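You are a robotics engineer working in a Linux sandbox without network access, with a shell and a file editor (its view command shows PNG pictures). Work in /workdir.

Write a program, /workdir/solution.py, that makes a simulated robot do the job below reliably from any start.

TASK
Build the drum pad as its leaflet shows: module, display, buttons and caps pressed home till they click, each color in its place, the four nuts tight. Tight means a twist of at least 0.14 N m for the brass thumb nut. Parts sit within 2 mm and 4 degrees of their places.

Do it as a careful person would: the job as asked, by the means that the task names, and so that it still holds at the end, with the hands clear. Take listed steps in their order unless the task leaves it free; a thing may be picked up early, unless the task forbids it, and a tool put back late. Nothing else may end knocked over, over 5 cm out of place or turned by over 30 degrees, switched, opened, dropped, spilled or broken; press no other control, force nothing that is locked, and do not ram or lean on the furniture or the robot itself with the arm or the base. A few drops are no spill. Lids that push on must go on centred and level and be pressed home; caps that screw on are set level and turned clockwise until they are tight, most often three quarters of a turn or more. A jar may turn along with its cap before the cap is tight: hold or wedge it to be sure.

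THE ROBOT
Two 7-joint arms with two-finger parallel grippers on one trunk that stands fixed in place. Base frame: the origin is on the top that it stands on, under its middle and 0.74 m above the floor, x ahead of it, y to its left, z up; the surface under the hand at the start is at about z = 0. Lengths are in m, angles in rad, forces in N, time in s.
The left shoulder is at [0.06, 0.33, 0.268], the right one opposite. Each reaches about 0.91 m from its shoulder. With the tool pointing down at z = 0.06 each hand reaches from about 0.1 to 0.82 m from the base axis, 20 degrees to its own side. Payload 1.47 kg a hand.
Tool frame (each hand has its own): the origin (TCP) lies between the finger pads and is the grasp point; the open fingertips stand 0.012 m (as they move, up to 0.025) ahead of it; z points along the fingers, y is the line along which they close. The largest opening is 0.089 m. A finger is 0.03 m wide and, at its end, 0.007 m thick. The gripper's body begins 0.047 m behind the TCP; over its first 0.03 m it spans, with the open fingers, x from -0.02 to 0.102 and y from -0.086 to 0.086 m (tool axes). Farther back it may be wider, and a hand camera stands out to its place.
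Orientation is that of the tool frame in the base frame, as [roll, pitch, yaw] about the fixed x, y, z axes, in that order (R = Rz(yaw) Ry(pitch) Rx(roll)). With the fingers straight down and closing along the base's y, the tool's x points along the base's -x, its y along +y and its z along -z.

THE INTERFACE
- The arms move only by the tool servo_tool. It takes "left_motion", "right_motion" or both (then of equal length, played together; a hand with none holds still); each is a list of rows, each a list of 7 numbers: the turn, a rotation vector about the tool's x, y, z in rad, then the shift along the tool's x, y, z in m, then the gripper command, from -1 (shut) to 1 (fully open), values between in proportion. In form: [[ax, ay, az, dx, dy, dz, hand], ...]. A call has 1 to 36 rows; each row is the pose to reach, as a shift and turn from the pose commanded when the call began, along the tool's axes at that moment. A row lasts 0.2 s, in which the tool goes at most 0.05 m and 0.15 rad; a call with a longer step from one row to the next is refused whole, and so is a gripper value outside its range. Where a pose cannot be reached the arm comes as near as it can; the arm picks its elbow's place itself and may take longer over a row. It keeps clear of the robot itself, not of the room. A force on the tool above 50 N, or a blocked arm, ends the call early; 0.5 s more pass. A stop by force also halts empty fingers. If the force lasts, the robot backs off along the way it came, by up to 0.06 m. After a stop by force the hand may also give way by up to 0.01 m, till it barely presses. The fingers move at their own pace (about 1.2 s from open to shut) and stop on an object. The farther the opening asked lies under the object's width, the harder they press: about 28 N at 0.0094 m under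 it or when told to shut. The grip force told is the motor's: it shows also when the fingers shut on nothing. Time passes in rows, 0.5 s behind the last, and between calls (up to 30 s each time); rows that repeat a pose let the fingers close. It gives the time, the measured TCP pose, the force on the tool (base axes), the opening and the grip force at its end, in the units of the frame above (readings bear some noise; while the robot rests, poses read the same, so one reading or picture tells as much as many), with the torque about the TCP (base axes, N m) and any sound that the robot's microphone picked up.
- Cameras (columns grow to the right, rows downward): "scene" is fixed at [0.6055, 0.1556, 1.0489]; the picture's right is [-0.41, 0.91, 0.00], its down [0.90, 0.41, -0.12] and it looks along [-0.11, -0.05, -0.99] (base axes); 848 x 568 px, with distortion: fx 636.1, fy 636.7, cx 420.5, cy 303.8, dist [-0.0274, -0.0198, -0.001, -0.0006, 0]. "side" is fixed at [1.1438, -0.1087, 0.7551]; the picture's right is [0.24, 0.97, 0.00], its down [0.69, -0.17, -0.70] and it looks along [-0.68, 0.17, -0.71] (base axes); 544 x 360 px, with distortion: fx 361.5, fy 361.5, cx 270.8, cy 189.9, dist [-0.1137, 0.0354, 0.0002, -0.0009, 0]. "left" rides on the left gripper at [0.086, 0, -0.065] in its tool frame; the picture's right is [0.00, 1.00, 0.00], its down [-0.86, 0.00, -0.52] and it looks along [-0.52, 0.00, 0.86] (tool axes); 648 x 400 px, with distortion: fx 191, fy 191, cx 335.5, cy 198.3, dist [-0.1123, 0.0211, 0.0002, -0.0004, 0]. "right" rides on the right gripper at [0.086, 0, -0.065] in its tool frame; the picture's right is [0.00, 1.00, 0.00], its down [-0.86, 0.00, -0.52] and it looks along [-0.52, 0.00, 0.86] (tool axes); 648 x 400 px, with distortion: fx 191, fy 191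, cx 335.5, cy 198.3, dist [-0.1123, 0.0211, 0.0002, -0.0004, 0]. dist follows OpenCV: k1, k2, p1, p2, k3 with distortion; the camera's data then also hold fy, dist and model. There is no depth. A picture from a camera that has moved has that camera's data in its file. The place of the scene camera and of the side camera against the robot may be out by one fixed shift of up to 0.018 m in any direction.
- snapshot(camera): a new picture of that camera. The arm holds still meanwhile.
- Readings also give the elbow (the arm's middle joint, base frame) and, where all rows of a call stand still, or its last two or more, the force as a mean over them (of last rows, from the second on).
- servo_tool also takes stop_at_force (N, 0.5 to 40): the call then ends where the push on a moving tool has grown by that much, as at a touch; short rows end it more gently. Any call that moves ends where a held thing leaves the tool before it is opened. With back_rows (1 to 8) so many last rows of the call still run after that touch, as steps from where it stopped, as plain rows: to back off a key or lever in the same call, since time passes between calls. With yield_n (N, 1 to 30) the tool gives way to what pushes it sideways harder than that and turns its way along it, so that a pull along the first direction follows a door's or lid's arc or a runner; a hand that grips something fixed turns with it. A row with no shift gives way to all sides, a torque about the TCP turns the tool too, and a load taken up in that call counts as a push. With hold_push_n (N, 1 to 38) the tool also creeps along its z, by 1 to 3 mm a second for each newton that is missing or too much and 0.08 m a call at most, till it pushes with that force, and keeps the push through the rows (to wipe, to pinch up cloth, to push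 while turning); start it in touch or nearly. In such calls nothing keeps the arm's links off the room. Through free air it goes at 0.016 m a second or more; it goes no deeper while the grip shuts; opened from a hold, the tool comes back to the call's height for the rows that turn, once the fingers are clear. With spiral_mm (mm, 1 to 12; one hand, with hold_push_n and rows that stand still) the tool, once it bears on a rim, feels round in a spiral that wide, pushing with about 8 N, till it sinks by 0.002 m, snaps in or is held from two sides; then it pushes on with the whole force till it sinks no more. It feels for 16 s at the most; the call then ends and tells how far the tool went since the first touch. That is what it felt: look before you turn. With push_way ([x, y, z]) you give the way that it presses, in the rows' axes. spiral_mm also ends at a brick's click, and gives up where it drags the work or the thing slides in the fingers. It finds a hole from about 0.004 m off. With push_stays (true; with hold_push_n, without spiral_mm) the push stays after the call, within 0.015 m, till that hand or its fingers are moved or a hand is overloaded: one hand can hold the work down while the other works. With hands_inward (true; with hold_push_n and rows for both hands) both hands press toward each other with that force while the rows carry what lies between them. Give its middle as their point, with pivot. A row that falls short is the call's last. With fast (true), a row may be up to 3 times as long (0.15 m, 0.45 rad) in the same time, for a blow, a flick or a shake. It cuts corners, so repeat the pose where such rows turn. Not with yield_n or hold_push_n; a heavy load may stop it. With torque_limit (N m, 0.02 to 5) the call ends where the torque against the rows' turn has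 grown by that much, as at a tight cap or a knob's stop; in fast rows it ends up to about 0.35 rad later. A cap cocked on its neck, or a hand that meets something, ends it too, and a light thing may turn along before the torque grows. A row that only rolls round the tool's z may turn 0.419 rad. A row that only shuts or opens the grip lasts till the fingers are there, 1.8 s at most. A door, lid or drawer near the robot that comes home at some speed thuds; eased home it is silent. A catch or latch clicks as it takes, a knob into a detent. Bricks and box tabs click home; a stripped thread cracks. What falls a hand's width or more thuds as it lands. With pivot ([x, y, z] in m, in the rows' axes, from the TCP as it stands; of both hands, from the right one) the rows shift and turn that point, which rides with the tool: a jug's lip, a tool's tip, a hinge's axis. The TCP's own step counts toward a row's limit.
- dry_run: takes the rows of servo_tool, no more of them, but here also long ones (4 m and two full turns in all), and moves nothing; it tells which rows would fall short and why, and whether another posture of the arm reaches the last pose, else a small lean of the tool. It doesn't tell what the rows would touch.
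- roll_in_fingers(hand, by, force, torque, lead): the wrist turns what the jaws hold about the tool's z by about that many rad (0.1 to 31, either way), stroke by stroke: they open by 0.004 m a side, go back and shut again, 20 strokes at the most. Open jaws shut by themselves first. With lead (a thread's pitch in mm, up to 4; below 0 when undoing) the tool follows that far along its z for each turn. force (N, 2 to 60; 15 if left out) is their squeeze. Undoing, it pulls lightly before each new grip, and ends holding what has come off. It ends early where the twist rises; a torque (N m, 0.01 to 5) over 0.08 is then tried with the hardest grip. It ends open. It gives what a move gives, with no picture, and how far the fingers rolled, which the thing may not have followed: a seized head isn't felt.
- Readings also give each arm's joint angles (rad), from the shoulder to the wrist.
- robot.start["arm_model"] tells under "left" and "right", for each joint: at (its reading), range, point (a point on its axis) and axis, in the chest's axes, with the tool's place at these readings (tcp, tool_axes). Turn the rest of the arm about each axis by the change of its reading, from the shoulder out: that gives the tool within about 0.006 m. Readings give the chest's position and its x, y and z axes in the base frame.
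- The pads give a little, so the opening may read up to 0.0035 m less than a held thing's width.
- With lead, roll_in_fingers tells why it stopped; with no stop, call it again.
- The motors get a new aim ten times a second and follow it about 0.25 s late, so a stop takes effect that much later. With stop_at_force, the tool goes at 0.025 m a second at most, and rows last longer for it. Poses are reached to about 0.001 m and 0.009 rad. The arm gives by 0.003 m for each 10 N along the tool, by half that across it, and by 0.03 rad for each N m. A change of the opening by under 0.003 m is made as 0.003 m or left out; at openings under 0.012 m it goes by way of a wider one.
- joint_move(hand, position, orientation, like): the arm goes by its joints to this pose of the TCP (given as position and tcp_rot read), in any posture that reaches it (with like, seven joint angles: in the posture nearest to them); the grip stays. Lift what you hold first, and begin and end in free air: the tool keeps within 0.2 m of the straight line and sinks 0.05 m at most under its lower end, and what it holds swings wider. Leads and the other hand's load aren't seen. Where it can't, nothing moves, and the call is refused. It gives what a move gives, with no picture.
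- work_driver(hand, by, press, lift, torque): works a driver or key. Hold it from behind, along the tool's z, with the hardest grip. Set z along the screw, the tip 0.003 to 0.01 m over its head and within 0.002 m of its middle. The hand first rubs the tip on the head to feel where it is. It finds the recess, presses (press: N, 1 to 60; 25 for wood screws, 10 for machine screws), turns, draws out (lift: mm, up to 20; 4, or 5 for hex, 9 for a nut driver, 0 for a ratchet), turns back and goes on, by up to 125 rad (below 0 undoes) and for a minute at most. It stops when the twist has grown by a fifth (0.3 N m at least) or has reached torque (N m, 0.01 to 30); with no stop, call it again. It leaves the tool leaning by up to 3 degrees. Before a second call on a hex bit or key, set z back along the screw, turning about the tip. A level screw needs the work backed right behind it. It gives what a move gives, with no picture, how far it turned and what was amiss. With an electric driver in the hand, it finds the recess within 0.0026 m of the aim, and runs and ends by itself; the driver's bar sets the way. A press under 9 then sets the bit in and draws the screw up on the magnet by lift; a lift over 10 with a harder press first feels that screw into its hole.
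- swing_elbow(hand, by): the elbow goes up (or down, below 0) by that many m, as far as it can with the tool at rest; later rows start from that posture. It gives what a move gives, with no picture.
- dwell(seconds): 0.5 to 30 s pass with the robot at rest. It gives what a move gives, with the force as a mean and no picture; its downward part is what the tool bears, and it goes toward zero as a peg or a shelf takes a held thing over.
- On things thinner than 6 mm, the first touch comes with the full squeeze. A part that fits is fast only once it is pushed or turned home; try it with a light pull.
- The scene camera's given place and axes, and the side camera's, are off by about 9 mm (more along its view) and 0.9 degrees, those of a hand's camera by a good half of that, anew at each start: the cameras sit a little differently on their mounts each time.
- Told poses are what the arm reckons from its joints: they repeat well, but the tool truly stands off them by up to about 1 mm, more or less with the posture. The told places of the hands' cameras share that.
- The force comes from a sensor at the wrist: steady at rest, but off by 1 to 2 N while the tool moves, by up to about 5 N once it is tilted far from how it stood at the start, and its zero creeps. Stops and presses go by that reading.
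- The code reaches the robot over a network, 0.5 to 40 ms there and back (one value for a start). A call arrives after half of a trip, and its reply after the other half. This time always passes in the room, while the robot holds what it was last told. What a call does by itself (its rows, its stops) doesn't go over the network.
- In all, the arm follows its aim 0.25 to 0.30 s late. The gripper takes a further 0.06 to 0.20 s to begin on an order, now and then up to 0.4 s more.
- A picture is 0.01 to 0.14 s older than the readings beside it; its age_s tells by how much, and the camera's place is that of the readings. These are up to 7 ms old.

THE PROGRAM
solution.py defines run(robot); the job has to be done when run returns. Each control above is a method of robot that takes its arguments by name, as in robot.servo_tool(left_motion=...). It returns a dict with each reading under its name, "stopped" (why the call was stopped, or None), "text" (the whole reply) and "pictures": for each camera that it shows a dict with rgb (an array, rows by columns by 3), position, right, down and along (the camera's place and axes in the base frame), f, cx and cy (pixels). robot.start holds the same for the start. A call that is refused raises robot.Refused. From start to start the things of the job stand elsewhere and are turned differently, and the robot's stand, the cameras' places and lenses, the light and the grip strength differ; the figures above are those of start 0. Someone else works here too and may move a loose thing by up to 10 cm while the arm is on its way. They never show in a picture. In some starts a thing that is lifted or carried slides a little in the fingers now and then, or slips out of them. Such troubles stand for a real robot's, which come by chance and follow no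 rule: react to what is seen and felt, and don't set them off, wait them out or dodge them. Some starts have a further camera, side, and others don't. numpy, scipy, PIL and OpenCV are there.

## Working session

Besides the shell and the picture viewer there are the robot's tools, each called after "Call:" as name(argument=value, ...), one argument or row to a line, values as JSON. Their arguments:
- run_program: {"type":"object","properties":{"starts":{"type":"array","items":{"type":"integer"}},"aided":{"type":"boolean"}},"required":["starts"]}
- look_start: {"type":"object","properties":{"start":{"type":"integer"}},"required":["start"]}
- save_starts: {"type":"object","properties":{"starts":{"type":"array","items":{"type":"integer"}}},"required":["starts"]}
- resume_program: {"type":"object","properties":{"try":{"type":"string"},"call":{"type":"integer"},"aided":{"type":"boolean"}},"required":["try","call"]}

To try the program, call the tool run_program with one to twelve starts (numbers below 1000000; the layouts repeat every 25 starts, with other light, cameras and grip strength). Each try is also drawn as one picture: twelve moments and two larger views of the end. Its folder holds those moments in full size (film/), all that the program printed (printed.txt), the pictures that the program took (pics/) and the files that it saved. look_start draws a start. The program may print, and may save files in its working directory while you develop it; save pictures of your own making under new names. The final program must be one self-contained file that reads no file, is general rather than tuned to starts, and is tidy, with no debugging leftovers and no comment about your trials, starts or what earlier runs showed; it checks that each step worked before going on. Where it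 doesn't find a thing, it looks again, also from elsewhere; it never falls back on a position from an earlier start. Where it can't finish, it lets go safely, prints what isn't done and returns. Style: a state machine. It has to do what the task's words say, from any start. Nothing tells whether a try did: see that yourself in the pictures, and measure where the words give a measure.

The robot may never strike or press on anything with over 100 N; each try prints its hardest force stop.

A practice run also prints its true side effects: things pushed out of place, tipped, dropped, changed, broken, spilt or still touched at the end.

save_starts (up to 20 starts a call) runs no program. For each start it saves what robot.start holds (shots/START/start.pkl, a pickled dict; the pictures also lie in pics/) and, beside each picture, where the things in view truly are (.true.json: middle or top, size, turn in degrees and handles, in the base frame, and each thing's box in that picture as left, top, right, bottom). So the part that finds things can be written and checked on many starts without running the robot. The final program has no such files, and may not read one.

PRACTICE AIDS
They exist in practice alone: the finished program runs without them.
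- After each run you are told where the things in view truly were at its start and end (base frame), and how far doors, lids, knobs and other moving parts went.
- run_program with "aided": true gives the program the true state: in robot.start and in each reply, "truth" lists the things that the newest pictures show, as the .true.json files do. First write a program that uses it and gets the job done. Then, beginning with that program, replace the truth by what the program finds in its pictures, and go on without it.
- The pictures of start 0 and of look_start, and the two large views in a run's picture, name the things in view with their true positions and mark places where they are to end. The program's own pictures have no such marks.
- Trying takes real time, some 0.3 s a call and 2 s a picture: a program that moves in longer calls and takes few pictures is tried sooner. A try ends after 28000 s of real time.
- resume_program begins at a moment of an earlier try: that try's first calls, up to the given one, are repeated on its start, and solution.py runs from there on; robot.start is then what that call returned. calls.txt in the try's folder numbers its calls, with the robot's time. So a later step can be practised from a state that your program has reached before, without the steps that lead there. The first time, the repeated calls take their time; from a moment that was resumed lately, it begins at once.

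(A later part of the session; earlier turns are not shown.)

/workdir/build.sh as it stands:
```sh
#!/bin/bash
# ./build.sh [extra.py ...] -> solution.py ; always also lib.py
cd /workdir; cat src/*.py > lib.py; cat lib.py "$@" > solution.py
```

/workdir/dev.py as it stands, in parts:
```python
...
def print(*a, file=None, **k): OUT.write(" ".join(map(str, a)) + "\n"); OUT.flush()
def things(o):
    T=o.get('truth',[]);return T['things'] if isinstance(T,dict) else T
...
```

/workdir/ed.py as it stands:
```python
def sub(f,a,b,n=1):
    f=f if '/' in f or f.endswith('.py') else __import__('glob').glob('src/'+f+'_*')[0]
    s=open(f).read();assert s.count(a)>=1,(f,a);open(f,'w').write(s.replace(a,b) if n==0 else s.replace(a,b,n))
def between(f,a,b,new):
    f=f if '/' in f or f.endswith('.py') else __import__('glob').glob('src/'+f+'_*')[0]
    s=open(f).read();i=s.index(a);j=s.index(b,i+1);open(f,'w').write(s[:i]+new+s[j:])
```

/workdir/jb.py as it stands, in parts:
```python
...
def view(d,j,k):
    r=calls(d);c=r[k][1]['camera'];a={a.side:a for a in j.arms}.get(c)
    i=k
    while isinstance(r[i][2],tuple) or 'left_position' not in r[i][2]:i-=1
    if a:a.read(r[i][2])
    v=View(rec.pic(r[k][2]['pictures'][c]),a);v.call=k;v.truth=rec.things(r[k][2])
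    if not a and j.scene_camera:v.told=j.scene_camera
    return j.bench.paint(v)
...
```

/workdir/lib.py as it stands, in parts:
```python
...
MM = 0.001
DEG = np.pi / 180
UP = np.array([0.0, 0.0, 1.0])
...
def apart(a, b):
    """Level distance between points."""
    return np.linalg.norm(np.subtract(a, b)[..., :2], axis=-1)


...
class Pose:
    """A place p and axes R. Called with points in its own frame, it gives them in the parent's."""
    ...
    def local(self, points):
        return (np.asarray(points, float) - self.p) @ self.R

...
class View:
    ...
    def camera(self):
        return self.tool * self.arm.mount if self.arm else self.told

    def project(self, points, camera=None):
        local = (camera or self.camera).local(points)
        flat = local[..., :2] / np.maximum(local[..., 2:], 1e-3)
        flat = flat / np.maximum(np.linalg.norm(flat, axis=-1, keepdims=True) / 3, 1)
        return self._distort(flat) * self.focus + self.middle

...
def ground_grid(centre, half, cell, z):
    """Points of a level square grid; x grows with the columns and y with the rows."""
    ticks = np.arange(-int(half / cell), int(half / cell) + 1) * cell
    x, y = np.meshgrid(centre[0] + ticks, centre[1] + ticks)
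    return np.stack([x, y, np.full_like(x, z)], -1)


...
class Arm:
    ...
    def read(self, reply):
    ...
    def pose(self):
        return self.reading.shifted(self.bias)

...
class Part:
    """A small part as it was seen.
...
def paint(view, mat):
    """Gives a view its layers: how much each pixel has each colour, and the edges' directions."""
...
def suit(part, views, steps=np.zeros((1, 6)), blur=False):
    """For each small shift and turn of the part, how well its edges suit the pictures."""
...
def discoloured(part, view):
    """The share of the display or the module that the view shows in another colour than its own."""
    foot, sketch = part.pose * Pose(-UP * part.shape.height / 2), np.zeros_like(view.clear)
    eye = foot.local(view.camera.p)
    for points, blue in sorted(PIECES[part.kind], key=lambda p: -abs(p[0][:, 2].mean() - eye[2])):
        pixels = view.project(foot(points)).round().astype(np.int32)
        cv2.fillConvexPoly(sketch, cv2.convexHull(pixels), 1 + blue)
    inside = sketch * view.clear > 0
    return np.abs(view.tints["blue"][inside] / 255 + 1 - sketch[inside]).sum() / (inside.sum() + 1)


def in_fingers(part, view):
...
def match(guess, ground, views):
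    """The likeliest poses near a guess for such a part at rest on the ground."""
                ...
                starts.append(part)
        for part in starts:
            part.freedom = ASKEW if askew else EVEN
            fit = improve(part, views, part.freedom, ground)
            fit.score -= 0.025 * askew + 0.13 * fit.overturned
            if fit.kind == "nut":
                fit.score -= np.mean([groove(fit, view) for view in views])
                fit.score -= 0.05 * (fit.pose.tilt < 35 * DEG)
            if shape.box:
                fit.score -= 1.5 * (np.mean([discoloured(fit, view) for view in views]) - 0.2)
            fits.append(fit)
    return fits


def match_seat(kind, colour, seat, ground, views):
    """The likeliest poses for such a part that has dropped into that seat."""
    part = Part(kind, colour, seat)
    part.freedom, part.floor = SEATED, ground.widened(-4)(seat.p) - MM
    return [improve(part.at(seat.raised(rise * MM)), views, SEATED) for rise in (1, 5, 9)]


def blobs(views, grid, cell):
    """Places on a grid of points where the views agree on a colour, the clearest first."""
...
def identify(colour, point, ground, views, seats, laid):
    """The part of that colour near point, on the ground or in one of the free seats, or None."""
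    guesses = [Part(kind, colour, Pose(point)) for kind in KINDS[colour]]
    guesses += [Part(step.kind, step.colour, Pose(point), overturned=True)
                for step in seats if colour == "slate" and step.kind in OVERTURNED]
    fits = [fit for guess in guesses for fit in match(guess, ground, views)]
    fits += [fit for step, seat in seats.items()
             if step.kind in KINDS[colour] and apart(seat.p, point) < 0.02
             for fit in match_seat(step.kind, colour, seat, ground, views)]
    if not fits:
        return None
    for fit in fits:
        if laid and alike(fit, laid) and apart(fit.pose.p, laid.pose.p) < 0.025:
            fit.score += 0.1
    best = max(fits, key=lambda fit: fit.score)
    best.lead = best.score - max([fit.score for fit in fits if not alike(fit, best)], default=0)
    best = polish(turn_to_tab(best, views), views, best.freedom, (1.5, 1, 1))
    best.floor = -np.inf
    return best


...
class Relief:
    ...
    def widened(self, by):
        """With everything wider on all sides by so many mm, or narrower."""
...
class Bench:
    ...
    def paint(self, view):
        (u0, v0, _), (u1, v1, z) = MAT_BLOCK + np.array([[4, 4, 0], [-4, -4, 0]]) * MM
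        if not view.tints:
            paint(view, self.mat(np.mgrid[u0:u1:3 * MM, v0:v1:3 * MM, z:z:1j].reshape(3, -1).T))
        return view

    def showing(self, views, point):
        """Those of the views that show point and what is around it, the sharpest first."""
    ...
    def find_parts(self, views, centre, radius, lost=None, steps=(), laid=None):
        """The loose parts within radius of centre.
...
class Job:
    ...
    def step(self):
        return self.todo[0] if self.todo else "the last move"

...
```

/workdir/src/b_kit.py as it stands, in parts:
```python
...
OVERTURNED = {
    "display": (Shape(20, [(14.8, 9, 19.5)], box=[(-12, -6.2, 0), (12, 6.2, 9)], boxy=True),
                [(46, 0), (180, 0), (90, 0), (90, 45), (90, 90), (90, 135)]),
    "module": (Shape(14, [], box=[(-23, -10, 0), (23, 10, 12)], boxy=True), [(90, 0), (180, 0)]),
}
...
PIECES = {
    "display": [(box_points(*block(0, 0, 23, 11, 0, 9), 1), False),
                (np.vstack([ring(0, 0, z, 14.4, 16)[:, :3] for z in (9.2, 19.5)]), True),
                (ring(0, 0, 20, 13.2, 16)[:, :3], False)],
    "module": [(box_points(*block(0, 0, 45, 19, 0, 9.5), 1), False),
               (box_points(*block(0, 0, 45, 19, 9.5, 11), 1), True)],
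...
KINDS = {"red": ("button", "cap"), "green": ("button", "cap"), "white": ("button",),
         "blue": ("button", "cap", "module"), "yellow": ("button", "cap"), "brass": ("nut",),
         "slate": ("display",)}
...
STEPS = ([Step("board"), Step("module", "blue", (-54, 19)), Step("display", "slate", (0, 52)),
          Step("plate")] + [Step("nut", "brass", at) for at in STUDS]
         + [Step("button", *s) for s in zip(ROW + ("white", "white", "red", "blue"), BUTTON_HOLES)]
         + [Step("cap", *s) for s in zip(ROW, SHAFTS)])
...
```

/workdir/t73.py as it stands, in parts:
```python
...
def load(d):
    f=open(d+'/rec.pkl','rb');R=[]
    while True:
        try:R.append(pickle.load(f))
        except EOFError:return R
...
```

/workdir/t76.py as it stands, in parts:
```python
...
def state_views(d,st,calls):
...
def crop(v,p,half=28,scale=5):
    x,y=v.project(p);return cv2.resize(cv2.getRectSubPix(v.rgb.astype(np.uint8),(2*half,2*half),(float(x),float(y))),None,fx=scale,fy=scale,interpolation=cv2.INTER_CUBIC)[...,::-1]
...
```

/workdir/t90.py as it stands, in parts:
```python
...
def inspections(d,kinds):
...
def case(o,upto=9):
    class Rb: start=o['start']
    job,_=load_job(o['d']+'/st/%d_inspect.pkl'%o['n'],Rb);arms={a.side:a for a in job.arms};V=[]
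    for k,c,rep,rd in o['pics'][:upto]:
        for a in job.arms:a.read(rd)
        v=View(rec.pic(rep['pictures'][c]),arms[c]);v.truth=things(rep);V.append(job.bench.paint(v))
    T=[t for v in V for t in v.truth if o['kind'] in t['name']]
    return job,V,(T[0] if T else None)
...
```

View /workdir/v/a.png

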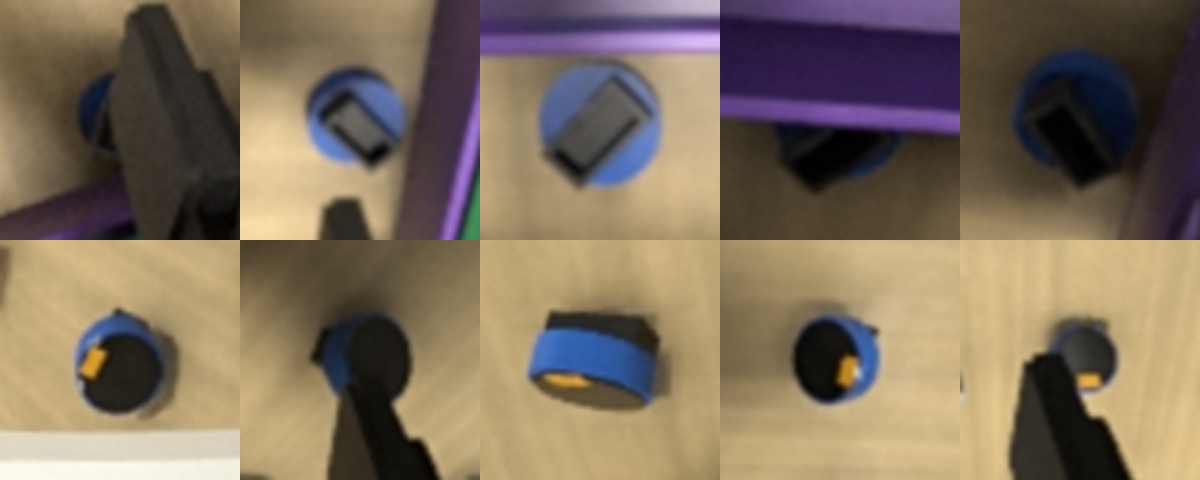

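```bash
cd /workdir && cat > t97.py <<'E'
exec(open('t90.py').read().split("\nif __name__")[0])
T=[]
for d,st,a,b,p in (('runs/032_start54','94_search.pkl',94,120,[.497,.021,.019]),):
    job,V=state_views(d,st,range(a,b+1));B=job.bench;V[0].told=job.scene_camera;V=[B.paint(v) for v in V];p=np.array(p)
    vs=B.showing(V,p);T.append(np.hstack([crop(v,p,30,4) for v in vs]))
    grid = ground_grid(p, .05, 3 * MM, 0);grid[..., 2] = B.ground.widened(-4)(grid) + 9 * MM
    for r,c,q in blobs(V,grid,3*MM):
        if apart(q,p)>.025:continue
        sh=B.showing(V,q);x=identify(c,q,B.ground,sh,{job.step:B.case*job.step.place},None)
        print(round(float(r),2),c,((q-p)/MM).round()[:2],len(sh),x and (x.kind,x.colour,round(float(x.score),2),int(x.pose.tilt/DEG),((x.pose.p-p)/MM).round().tolist()))
    for f in sorted(match(Part('display','slate',Pose(p),True),B.ground,vs),key=lambda f:-f.score)[:3]:print(f.score,f.pose.tilt/DEG,[round(discoloured(f,v),2) for v in vs],[round(suit(f,[v])[0],2) for v in vs])
cv2.imwrite('v/a.png',np.vstack(T))
E
OMP_NUM_THREADS=1 python3 t97.py
```

```text
0.39 slate [-3.  9.] 5 ('display', 'slate', 0.06, 0, [-0.0, 2.0, -0.0])
0.26 blue [9. 3.] 5 None
0.23 white [-12.  12.] 5 None
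0.22 blue [-6.  9.] 5 ('cap', 'blue', 0.16, 89, [0.0, 8.0, -1.0])
-0.0032889234815952073 179.99519031437546 [np.float64(0.38), np.float64(0.48), np.float64(0.53), np.float64(0.52), np.float64(0.32)] [np.float64(0.56), np.float64(0.39), np.float64(0.28), np.float64(0.59), np.float64(0.7)]
-0.0032889262580133583 179.9951903142239 [np.float64(0.38), np.float64(0.48), np.float64(0.53), np.float64(0.52), np.float64(0.32)] [np.float64(0.56), np.float64(0.39), np.float64(0.28), np.float64(0.59), np.float64(0.7)]
-0.0038840613829417836 179.99182034574912 [np.float64(0.4), np.float64(0.42), np.float64(0.5), np.float64(0.49), np.float64(0.33)] [np.float64(0.57), np.float64(0.29), np.float64(0.27), np.float64(0.64), np.float64(0.64)]
```

View /workdir/v/a.png

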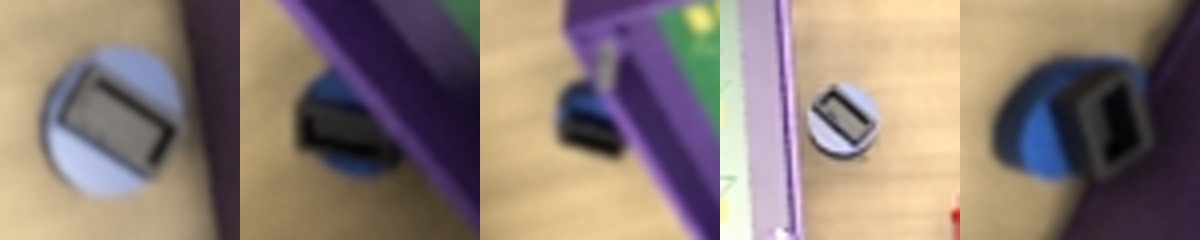

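```bash
cd /workdir && cat > p1.py <<'E'
from ed import *
sub('e','''            if shape.box:
                fit.score -= 1.5 * (np.mean([discoloured(fit, view) for view in views]) - 0.2)
''','')
sub('e','''def match_seat(''','''def match_either_way(kind, colour, point, ground, views):
    """A list of the likeliest pose for the display or the module, upright or overturned."""
    def merit(fit):
        return fit.score - 1.5 * np.mean([discoloured(fit, view) for view in views])

    guesses = [Part(kind, colour, Pose(point), overturned) for overturned in (False, True)]
    return sorted((fit for guess in guesses for fit in match(guess, ground, views)), key=merit)[-1:]


def match_seat(''')
between('e','    guesses = [Part(kind, colour, Pose(point)) for kind in KINDS[colour]]','    fits += [fit for step, seat','''    sought = {step.kind: step.colour for step in seats
              if step.kind in OVERTURNED and colour in ("blue", "slate")}
    fits = [fit for kind in KINDS[colour] if kind not in sought
            for fit in match(Part(kind, colour, Pose(point)), ground, views)]
    fits += [fit for name in sought.items() for fit in match_either_way(*name, point, ground, views)]
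''')
E
python3 p1.py; ./build.sh dev.py e4.py; awk 'length>100{print FILENAME": "FNR}' src/*.py; cat > t98.py <<'E'
exec(open('t90.py').read().split("\nif __name__")[0])
import time
D=[o for f in ('box.pkl','box2.pkl') for o in pickle.load(open(f,'rb'))];seen=set();n=0;t0=time.time()
for o in D[int(sys.argv[1])::2]:
    job,V,t=case(o,2)
    if not t:continue
    p=np.array(t['centre']);B=job.bench;key=(o['d'],o['kind'],t['tilt']//20)
    if len(B.showing(V,p))<2 or key in seen:continue
    seen.add(key);n+=1;step=next(s for s in STEPS if s.kind==o['kind'])
    a=B.find_parts(V,p,.07,step.colour,[]);b=B.find_parts(V,p,.07,step.colour,[step])
    N=lambda F:sorted((x.kind,x.colour,int(x.pose.tilt/DEG/30+.5)*30) for x in F)
    me=max((x for x in b if x.kind==o['kind']),key=lambda x:x.score,default=None)
    ok=me and np.linalg.norm(me.pose.p-p)<.003 and abs(me.pose.tilt/DEG-t['tilt'])<10
    others=lambda F:[x for x in N(F) if x[0]!=o['kind']]
    extra=[(round(float(x.score),2),x.overturned) for x in b if x.kind==o['kind'] and x is not me]
    if not ok or others(a)!=others(b) and t['tilt']<40 or extra:print(o['d'][5:],o['n'],o['kind'],t['tilt'],'ok' if ok else 'BAD',me and round(float(me.score),2),'lost',[(x.kind,x.colour,round(float(x.score),2)) for x in a if x.kind!=o['kind'] and N([x])[0] not in N(b)],'extra',extra)
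print(n,time.time()-t0)
E
export OMP_NUM_THREADS=1; python3 t98.py 0 > o1.txt 2>&1 & python3 t98.py 1; wait; cat o1.txt; python3 t97.py 2>&1 | head -4
```

```text
src/e_parts.py: 322
021_start81 203 module 0 ok 0.81 lost [('display', 'slate', 0.39)] extra [(0.39, False)]
030_start200 175 module 4 BAD None lost [] extra []
030_start202 98 display 23 BAD 0.65 lost [] extra []
031_start67 375 module 42 BAD 0.52 lost [] extra []
65 568.8397960662842
030_start200 57 module 0 ok 0.89 lost [] extra [(0.31, False)]
65 494.86128854751587
0.39 slate [-3.  9.] 5 ('display', 'slate', 0.23, 0, [-0.0, 2.0, -0.0])
0.26 blue [9. 3.] 5 ('display', 'slate', 0.23, 0, [-0.0, 2.0, -0.0])
0.23 white [-12.  12.] 5 None
0.22 blue [-6.  9.] 5 ('display', 'slate', 0.17, 0, [0.0, 3.0, -0.0])
```

```bash
cd /workdir && cat > t99.py <<'E'
exec(open('t90.py').read().split("\nif __name__")[0])
# cache: for each case the candidates' raw score, rightness and the pixels under their sketch
def pix(part,view):
    foot, sketch = part.pose * Pose(-UP * part.shape.height / 2), np.zeros_like(view.clear)
    eye = foot.local(view.camera.p)
    for points, blue in sorted(PIECES[part.kind], key=lambda p: -abs(p[0][:, 2].mean() - eye[2])):
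        cv2.fillConvexPoly(sketch, cv2.convexHull(view.project(foot(points)).round().astype(np.int32)), 1 + blue)
    i = sketch * view.clear > 0
    return view.tints['blue'][i],sketch[i]-1,view.rgb[i].astype(np.uint8)
def add(name,k,t,p,B,vs):
    fits=[f for ov in (False,True) for f in match(Part(k,'slate' if k=='display' else 'blue',Pose(p+[.002,-.001,0]),ov),B.ground,vs)]
    out.append((name,k,t,[(f.score+.13*f.overturned,f.overturned,f.pose.tilt/DEG,np.linalg.norm(f.pose.p-p)/MM,[pix(f,v) for v in vs]) for f in fits]))
out=[];seen={}
D=[o for f in ('box.pkl','box2.pkl') for o in pickle.load(open(f,'rb'))]+[o for d in sorted(glob.glob('runs/032_start*')) for o in inspections(d,('display','module'))]
for o in D[int(sys.argv[1])::2]:
    tr=[t for q in o['pics'] for t in things(q[2]) if o['kind'] in t['name']]
    if not tr:continue
    key=(o['d'],o['kind'],tr[0]['tilt']//20);seen[key]=seen.get(key,0)+1
    if seen[key]>2:continue
    job,V,t=case(o,2)
    if not t:continue
    p=np.array(t['centre']);vs=job.bench.showing(V,p)
    if len(vs)>1 and p[2]<.03:add(o['d'][5:]+' %d'%o['n'],o['kind'],t['tilt'],p,job.bench,vs)
if sys.argv[1]=='0':
    job,V=state_views('runs/032_start54','94_search.pkl',range(94,121));B=job.bench;V[0].told=job.scene_camera;V=[B.paint(v) for v in V];p=np.array([.497,.021,.019])
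    add('hard','display',180,p,B,B.showing(V,p))
pickle.dump(out,open('o99_%s.pkl'%sys.argv[1],'wb'))
E
cat > t100.py <<'E'
import pickle,numpy as np
D=[o for k in '01' for o in pickle.load(open('o99_%s.pkl'%k,'rb'))]
def ramp(v,a,b):return np.clip((v-a)/(b-a),0,1)
TINT={'plain':lambda t,c:t/255,'x2':lambda t,c:np.minimum(t/127,1),'x3':lambda t,c:np.minimum(t/80,1),'b-r':lambda t,c:ramp(c[:,2]-1.05*c[:,0].astype(float),5,25)}
for tn,f in TINT.items():
  ST=[[np.mean([np.abs(f(t,c)-s).sum()/(len(s)+1) for t,s,c in x[4]]) for x in o[3]] for o in D]
  for w in (1,1.5,2.2):
    for prior in (.13,.2):
        M={}
        for o,st in zip(D,ST):
            if o[2]==42:continue
            sc=[x[0]-prior*x[1]-w*s for x,s in zip(o[3],st)];good=[x[1]==(o[2]>40) and abs(x[2]-o[2])<30 for x in o[3]]
            m=max([s for s,g in zip(sc,good) if g],default=-1)-max([s for s,g in zip(sc,good) if not g],default=-1)
            M.setdefault('hard' if o[0]=='hard' else 'over' if o[2]>40 else 'lean' if o[2]>10 else 'up',[]).append(m)
        print(tn,w,prior,{k:(len(v),np.sort(v)[:3].round(2).tolist()) for k,v in sorted(M.items())})
E
export OMP_NUM_THREADS=1; python3 t99.py 0 & python3 t99.py 1; wait; python3 t100.py
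```

```text
plain 1 0.13 {'hard': (1, [-0.01]), 'lean': (8, [0.06, 0.07, 0.09]), 'over': (76, [-0.09, 0.17, 0.19]), 'up': (165, [0.16, 0.16, 0.17])}
plain 1 0.2 {'hard': (1, [-0.08]), 'lean': (8, [0.13, 0.14, 0.16]), 'over': (76, [-0.09, 0.1, 0.12]), 'up': (165, [0.22, 0.23, 0.23])}
plain 1.5 0.13 {'hard': (1, [-0.08]), 'lean': (8, [0.08, 0.09, 0.12]), 'over': (76, [-0.06, 0.17, 0.22]), 'up': (165, [0.22, 0.25, 0.25])}
plain 1.5 0.2 {'hard': (1, [-0.15]), 'lean': (8, [0.15, 0.16, 0.19]), 'over': (76, [-0.06, 0.1, 0.17]), 'up': (165, [0.29, 0.3, 0.32])}
plain 2.2 0.13 {'hard': (1, [-0.18]), 'lean': (8, [0.11, 0.14, 0.16]), 'over': (76, [-0.02, 0.17, 0.19]), 'up': (165, [0.33, 0.35, 0.36])}
plain 2.2 0.2 {'hard': (1, [-0.25]), 'lean': (8, [0.18, 0.21, 0.23]), 'over': (76, [-0.02, 0.1, 0.12]), 'up': (165, [0.4, 0.41, 0.42])}
x2 1 0.13 {'hard': (1, [0.02]), 'lean': (8, [0.04, 0.07, 0.08]), 'over': (76, [-0.08, 0.17, 0.19]), 'up': (165, [0.16, 0.18, 0.18])}
x2 1 0.2 {'hard': (1, [-0.05]), 'lean': (8, [0.11, 0.14, 0.15]), 'over': (76, [-0.08, 0.1, 0.13]), 'up': (165, [0.23, 0.24, 0.25])}
x2 1.5 0.13 {'hard': (1, [-0.02]), 'lean': (8, [0.07, 0.08, 0.1]), 'over': (76, [-0.04, 0.21, 0.22]), 'up': (165, [0.23, 0.26, 0.26])}
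x2 1.5 0.2 {'hard': (1, [-0.09]), 'lean': (8, [0.14, 0.15, 0.17]), 'over': (76, [-0.04, 0.14, 0.15]), 'up': (165, [0.3, 0.32, 0.33])}
x2 2.2 0.13 {'hard': (1, [-0.07]), 'lean': (8, [0.1, 0.1, 0.13]), 'over': (76, [0.01, 0.21, 0.22]), 'up': (165, [0.33, 0.34, 0.34])}
x2 2.2 0.2 {'hard': (1, [-0.14]), 'lean': (8, [0.17, 0.17, 0.2]), 'over': (76, [0.01, 0.14, 0.15]), 'up': (165, [0.4, 0.41, 0.41])}
x3 1 0.13 {'hard': (1, [0.05]), 'lean': (8, [0.04, 0.07, 0.07]), 'over': (76, [-0.07, 0.15, 0.19]), 'up': (165, [0.15, 0.18, 0.18])}
x3 1 0.2 {'hard': (1, [-0.02]), 'lean': (8, [0.11, 0.14, 0.14]), 'over': (76, [-0.07, 0.08, 0.14]), 'up': (165, [0.22, 0.24, 0.25])}
x3 1.5 0.13 {'hard': (1, [0.03]), 'lean': (8, [0.06, 0.08, 0.09]), 'over': (76, [-0.03, 0.19, 0.22]), 'up': (165, [0.21, 0.25, 0.25])}
x3 1.5 0.2 {'hard': (1, [-0.04]), 'lean': (8, [0.13, 0.15, 0.16]), 'over': (76, [-0.03, 0.12, 0.15]), 'up': (165, [0.28, 0.32, 0.32])}
x3 2.2 0.13 {'hard': (1, [-0.01]), 'lean': (8, [0.08, 0.09, 0.11]), 'over': (76, [0.02, 0.23, 0.25]), 'up': (165, [0.31, 0.32, 0.33])}
x3 2.2 0.2 {'hard': (1, [-0.08]), 'lean': (8, [0.15, 0.16, 0.18]), 'over': (76, [0.02, 0.16, 0.18]), 'up': (165, [0.38, 0.39, 0.4])}
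b-r 1 0.13 {'hard': (1, [0.14]), 'lean': (8, [0.09, 0.09, 0.12]), 'over': (76, [-0.1, 0.18, 0.18]), 'up': (165, [0.13, 0.16, 0.17])}
b-r 1 0.2 {'hard': (1, [0.07]), 'lean': (8, [0.16, 0.16, 0.19]), 'over': (76, [-0.1, 0.11, 0.14]), 'up': (165, [0.2, 0.23, 0.23])}
b-r 1.5 0.13 {'hard': (1, [0.14]), 'lean': (8, [0.12, 0.14, 0.17]), 'over': (76, [-0.08, 0.18, 0.21]), 'up': (165, [0.18, 0.23, 0.23])}
b-r 1.5 0.2 {'hard': (1, [0.07]), 'lean': (8, [0.19, 0.21, 0.24]), 'over': (76, [-0.08, 0.11, 0.15]), 'up': (165, [0.25, 0.3, 0.3])}
b-r 2.2 0.13 {'hard': (1, [0.14]), 'lean': (8, [0.16, 0.2, 0.23]), 'over': (76, [-0.04, 0.17, 0.18]), 'up': (165, [0.26, 0.3, 0.32])}
b-r 2.2 0.2 {'hard': (1, [0.07]), 'lean': (8, [0.23, 0.27, 0.3]), 'over': (76, [-0.04, 0.1, 0.11]), 'up': (165, [0.33, 0.37, 0.39])}
```

```bash
cd /workdir && cat > p1.py <<'E'
from ed import *
sub('e','''    inside = sketch * view.clear > 0
    return np.abs(view.tints["blue"][inside] / 255 + 1 - sketch[inside]).sum() / (inside.sum() + 1)
''','''    inside = sketch * view.clear > 0
    bluish = ramp(view.rgb[inside] @ [-1.05, 0, 1], 5, 25)
    return np.abs(bluish + 1 - sketch[inside]).sum() / (inside.sum() + 1)
''')
sub('e','fit.score - 1.5 * np.mean','fit.score - 2 * np.mean')
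sub('e','''    fits += [fit for name in sought.items() for fit in match_either_way(*name, point, ground, views)]
''','''    for kind in sought:
        fits += match_either_way(kind, sought[kind], point, ground, views)
''')
E
python3 p1.py; ./build.sh dev.py e4.py; awk 'length>100{print FILENAME": "FNR}' src/*.py; export OMP_NUM_THREADS=1; python3 t97.py 2>&1 | head -4; cat > t101.py <<'E'
exec(open('t90.py').read().split("\nif __name__")[0])
for o in pickle.load(open('box.pkl','rb')):
    tr=[t for q in o['pics'] for t in things(q[2]) if o['kind'] in t['name']]
    if not tr or not 10<tr[0]['tilt']<40:continue
    job,V,t=case(o,2);p=np.array(t['centre']);step=next(s for s in STEPS if s.kind==o['kind'])
    print(o['d'],o['n'],t['tilt'],[[(x.kind,round(float(x.score),2),int(x.pose.tilt/DEG),x.overturned,((x.pose.p-p)/MM).round().tolist()) for x in job.bench.find_parts(V,p,.03,step.colour,st)] for st in ([],[step])])
E
python3 t101.py
```

```text
0.39 slate [-3.  9.] 5 ('display', 'slate', 0.38, 179, [-0.0, 2.0, -0.0])
0.26 blue [9. 3.] 5 ('display', 'slate', 0.38, 179, [-0.0, 2.0, -0.0])
0.23 white [-12.  12.] 5 None
0.22 blue [-6.  9.] 5 ('display', 'slate', 0.27, 179, [-0.0, 2.0, -1.0])
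runs/021_start77 101 23 [[('display', 0.61, 0, False, [1.0, 1.0, -5.0])], [('display', 0.61, 21, False, [0.0, -0.0, 0.0])]]
runs/028_start102 119 23 [[('display', 0.61, 22, False, [0.0, 0.0, -0.0])], [('display', 0.61, 22, False, [0.0, 0.0, -0.0])]]
runs/028_start112 65 36 [[('module', 0.77, 30, False, [0.0, -0.0, -1.0])], [('module', 0.77, 30, False, [0.0, -0.0, -1.0])]]
runs/028_start127 105 23 [[('display', 0.6, 21, False, [1.0, 0.0, -1.0])], [('display', 0.6, 21, False, [1.0, 0.0, -1.0])]]
runs/030_start127 191 23 [[('display', 0.63, 22, False, [1.0, 0.0, -0.0])], [('display', 0.63, 22, False, [1.0, 0.0, -0.0])]]
runs/030_start202 98 23 [[('display', 0.65, 0, False, [1.0, 2.0, -5.0])], [('display', 0.65, 0, False, [1.0, 2.0, -5.0])]]
```

```bash
cd /workdir && ./lg 030 202 95 150 2>/dev/null | grep -v "^     #" | cut -c1-170 | head -30; ./lg 021 77 95 150 2>/dev/null | grep -v "^     #" | cut -c1-170 | head -20
```

```text
(no output)
```

```bash
cd /workdir && for d in 030_start202 021_start77; do grep -v "^     #\|fit_edges" runs/$d/out.txt | awk '/STATE.*display/{f=1} /STATE.*plate/{f=0} f' | cut -c1-170 | head -24; echo; done
```

```text
STATE #98 152.0 inspect the slate display at (0, 52) wall 475
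  part sc 0.64 lead 0.09 tilt 0 l FIT c1.1 pick(l0 r0) put(l0 R0.56) ERR [ 1.21  2.18 -5.  ] tilt 0.0/23 yaw 4.18
STATE #109 169.4 take_part the slate display at (0, 52) wall 505
STATE #112 181.5 fit_part the slate display at (0, 52) wall 521
  in_fingers [-2.3 -4. ]
SETBACK the slate display at (0, 52) it doesn't sit in the fingers as it should
Setback with the slate display at (0, 52): it doesn't sit in the fingers as it should.
STATE #114 184.9 recover the slate display at (0, 52) wall 529
STATE #116 186.8 set_down the slate display at (0, 52) wall 534
STATE #121 195.2 inspect the slate display at (0, 52) wall 556
  part sc 0.56 lead 0.07 tilt 0 l FIT c1.1 pick(l0 r0) put(l0 R0.56) ERR [-0.41  0.31  0.01] tilt 0.0/0 yaw 0.17
STATE #125 200.3 take_part the slate display at (0, 52) wall 568
STATE #128 207.4 fit_part the slate display at (0, 52) wall 580
  in_fingers [-0.1  0.3]
  held [ 0.4   0.01 25.51] [0.   0.   0.36] ERR [-0.41  0.4   0.11] tilt 0.1/0 yaw -0.41
   board ERR [  0.09   0.42 -20.  ] tilt 0.0/0 yaw 0.07
  pressed calls 6 over floor 1.2 True
  height -0.8 clicked True xy [-0.41  0.44]
STATE #139 220.1 press the slate display at (0, 52) wall 624

STATE #101 153.7 inspect the slate display at (0, 52) wall 380
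  part sc 0.61 lead 0.09 tilt 21 l stage c5.5 pick(l0 r0) put(l21 R0.56) ERR [ 0.52 -0.1   0.07] tilt 21.7/23 yaw -0.63
STATE #110 168.0 take_part the slate display at (0, 52) wall 403
STATE #113 179.6 set_down the slate display at (0, 52) wall 415
STATE #121 191.1 inspect the slate display at (0, 52) wall 434
  part sc 0.50 lead 0.04 tilt 0 r FIT c0.5 pick(l0 r0) put(l0 R0.38) ERR [-0.18 -0.22  0.  ] tilt 0.0/0 yaw 0.44
STATE #126 199.2 take_part the slate display at (0, 52) wall 447
STATE #129 206.0 fit_part the slate display at (0, 52) wall 457
  in_fingers [-0.1  1.1]
  held [-0.3   0.01 25.06] [0.  0.  1.3] ERR [-0.1  -0.16  0.  ] tilt 0.2/0 yaw -1.23
   board ERR [ -0.04  -0.08 -20.  ] tilt 0.0/0 yaw 0.06
  pressed calls 6 over floor 8.4 False
  pressed calls 5 over floor 8.4 False
  pressed calls 12 over floor 2.5 False
  height 0.5 clicked False xy [-0.06  0.58]
STATE #161 235.1 press the slate display at (0, 52) wall 552
  pressed calls 7 over floor 3.7 True
```

```bash
cd /workdir && cat > t101.py <<'E'
exec(open('t90.py').read().split("\nif __name__")[0])
for o in pickle.load(open('box.pkl','rb'))+list(inspections('runs/032_start52',('display',)))[:1]:
    tr=[t for q in o['pics'] for t in things(q[2]) if o['kind'] in t['name']]
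    if not tr or not 10<tr[0]['tilt']<40 or o['kind']!='display':continue
    job,V,t=case(o,2);p=np.array(t['centre']);B=job.bench
    grid = ground_grid(p, .03, 3 * MM, 0);grid[..., 2] = B.ground.widened(-4)(grid) + 9 * MM
    for r,c,q in blobs(V,grid,3*MM):
        if c!='slate':continue
        F=match(Part('display','slate',Pose(q)),B.ground,V)
        print(o['d'][5:],((q-p)/MM).round(),[(round(float(f.score),2),round(float(np.mean([discoloured(f,v) for v in V])),2),int(f.pose.tilt/DEG),int(f.pose.yaw/DEG),int(np.linalg.norm(f.pose.p-p)/MM)) for f in F])
E
OMP_NUM_THREADS=1 python3 t101.py
```

```text
021_start77 [-3.  3. -6.] [(0.61, 0.25, 0, 83, 5), (0.52, 0.26, 0, -45, 5), (0.52, 0.26, 0, -140, 5), (0.53, 0.26, 0, 120, 5), (0.61, 0.13, 21, 74, 0), (0.44, 0.27, 22, 93, 2), (0.52, 0.11, 23, -105, 0), (0.5, 0.1, 25, -167, 0)]
028_start102 [-3.  6. -6.] [(0.55, 0.23, 0, 81, 5), (0.5, 0.22, 0, -43, 5), (0.49, 0.24, 0, -166, 5), (0.48, 0.22, 0, -125, 5), (0.61, 0.1, 21, 74, 0), (0.56, 0.22, 12, 93, 3), (0.52, 0.18, 21, -119, 2), (0.5, 0.16, 19, -71, 3)]
028_start127 [-6.  3. -6.] [(0.51, 0.16, 0, 74, 5), (0.45, 0.15, 0, -84, 5), (0.45, 0.17, 0, -127, 5), (0.46, 0.18, 0, 117, 5), (0.6, 0.11, 20, 73, 1), (0.52, 0.11, 25, -28, 1), (0.42, 0.18, 33, -82, 2), (0.43, 0.18, 39, 153, 1)]
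030_start127 [-3.  6. -6.] [(0.55, 0.19, 0, 85, 5), (0.49, 0.2, 0, -25, 5), (0.47, 0.21, 0, -95, 5), (0.47, 0.19, 0, -179, 5), (0.63, 0.11, 20, 72, 1), (0.56, 0.09, 24, -97, 1), (0.52, 0.14, 12, -53, 3), (0.53, 0.14, 20, -145, 1)]
030_start202 [-3.  3. -6.] [(0.65, 0.2, 0, 84, 5), (0.54, 0.2, 0, -153, 5), (0.55, 0.21, 0, -35, 5), (0.53, 0.21, 0, 160, 5), (0.62, 0.11, 20, 75, 2), (0.54, 0.15, 19, -119, 3), (0.53, 0.14, 26, -78, 4), (0.61, 0.21, 13, 92, 4)]
032_start52 [-6.  3. -6.] [(0.55, 0.24, 0, 85, 5), (0.49, 0.23, 0, 48, 5), (0.51, 0.23, 0, -50, 5), (0.5, 0.23, 0, -144, 5), (0.42, 0.21, 20, 85, 3), (0.59, 0.16, 17, 73, 1), (0.5, 0.15, 17, -54, 3), (0.51, 0.19, 17, -120, 2)]
```

```bash
cd /workdir && cat > t102.py <<'E'
import pickle,numpy as np
D=[o for k in '01' for o in pickle.load(open('o99_%s.pkl'%k,'rb'))]
def ramp(v,a,b):return np.clip((v-a)/(b-a),0,1)
f=lambda t,c:ramp(c[:,2]-1.05*c[:,0].astype(float),5,25)
M={}
for o in D:
    if o[2]==42:continue
    c=[(x[0]-.13*x[1],np.mean([np.abs(f(t,c)-s).sum()/(len(s)+1) for t,s,c in x[4]])) for x in o[3] if x[1]==(o[2]>40) and abs(x[2]-o[2])<30]
    if c:M.setdefault(('hard' if o[0]=='hard' else 'over' if o[2]>40 else 'up',o[1]),[]).append(max(c,key=lambda c:c[0]-2*c[1]))
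for k,v in M.items():
    v=np.array(v);print(k,len(v),np.percentile(v,[0,10,50,90,100],axis=0).T.round(2).tolist(),np.sort(v[:,0]-2*(v[:,1]-.15))[:4].round(2))
E
python3 t102.py
```

```text
('up', 'module') 93 [[0.73, 0.78, 0.83, 0.87, 0.91], [0.08, 0.12, 0.14, 0.17, 0.25]] [0.63 0.71 0.72 0.72]
('up', 'display') 80 [[0.39, 0.45, 0.55, 0.6, 0.66], [0.09, 0.11, 0.15, 0.19, 0.21]] [0.33 0.35 0.37 0.4 ]
('over', 'display') 65 [[0.35, 0.48, 0.67, 0.8, 0.83], [0.07, 0.09, 0.16, 0.24, 0.3]] [0.27 0.29 0.3  0.37]
('over', 'module') 11 [[0.13, 0.16, 0.56, 0.63, 0.77], [0.02, 0.04, 0.07, 0.15, 0.25]] [0.33 0.39 0.42 0.54]
('hard', 'display') 1 [[0.36, 0.36, 0.36, 0.36, 0.36], [0.29, 0.29, 0.29, 0.29, 0.29]] [0.09]
```

```bash
cd /workdir && sed -i 's/colour in ("blue", "slate")}/colour in (step.colour, "slate")}/' src/e_parts.py && ./build.sh dev.py e4.py && sed -n '/^def identify/,$p' src/e_parts.py && export OMP_NUM_THREADS=1; timeout 560 python3 t98.py 0 > o1.txt 2>&1 & OMP_NUM_THREADS=1 timeout 560 python3 t98.py 1; wait; cat o1.txt
```

```text
def identify(colour, point, ground, views, seats, laid):
    """The part of that colour near point, on the ground or in one of the free seats, or None."""
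    sought = {step.kind: step.colour for step in seats
              if step.kind in OVERTURNED and colour in (step.colour, "slate")}
    fits = [fit for kind in KINDS[colour] if kind not in sought
            for fit in match(Part(kind, colour, Pose(point)), ground, views)]
    for kind in sought:
        fits += match_either_way(kind, sought[kind], point, ground, views)
    fits += [fit for step, seat in seats.items()
             if step.kind in KINDS[colour] and apart(seat.p, point) < 0.02
             for fit in match_seat(step.kind, colour, seat, ground, views)]
    if not fits:
        return None
    for fit in fits:
        if laid and alike(fit, laid) and apart(fit.pose.p, laid.pose.p) < 0.025:
            fit.score += 0.1
    best = max(fits, key=lambda fit: fit.score)
    best.lead = best.score - max([fit.score for fit in fits if not alike(fit, best)], default=0)
    best = polish(turn_to_tab(best, views), views, best.freedom, (1.5, 1, 1))
    best.floor = -np.inf
    return best


021_start81 203 module 0 ok 0.81 lost [('display', 'slate', 0.39)] extra [(0.4, False)]
030_start200 175 module 4 BAD None lost [] extra []
031_start67 375 module 42 BAD 0.52 lost [] extra []
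65 450.9189558029175
030_start200 57 module 0 ok 0.89 lost [] extra [(0.31, False)]
65 397.58080768585205
```

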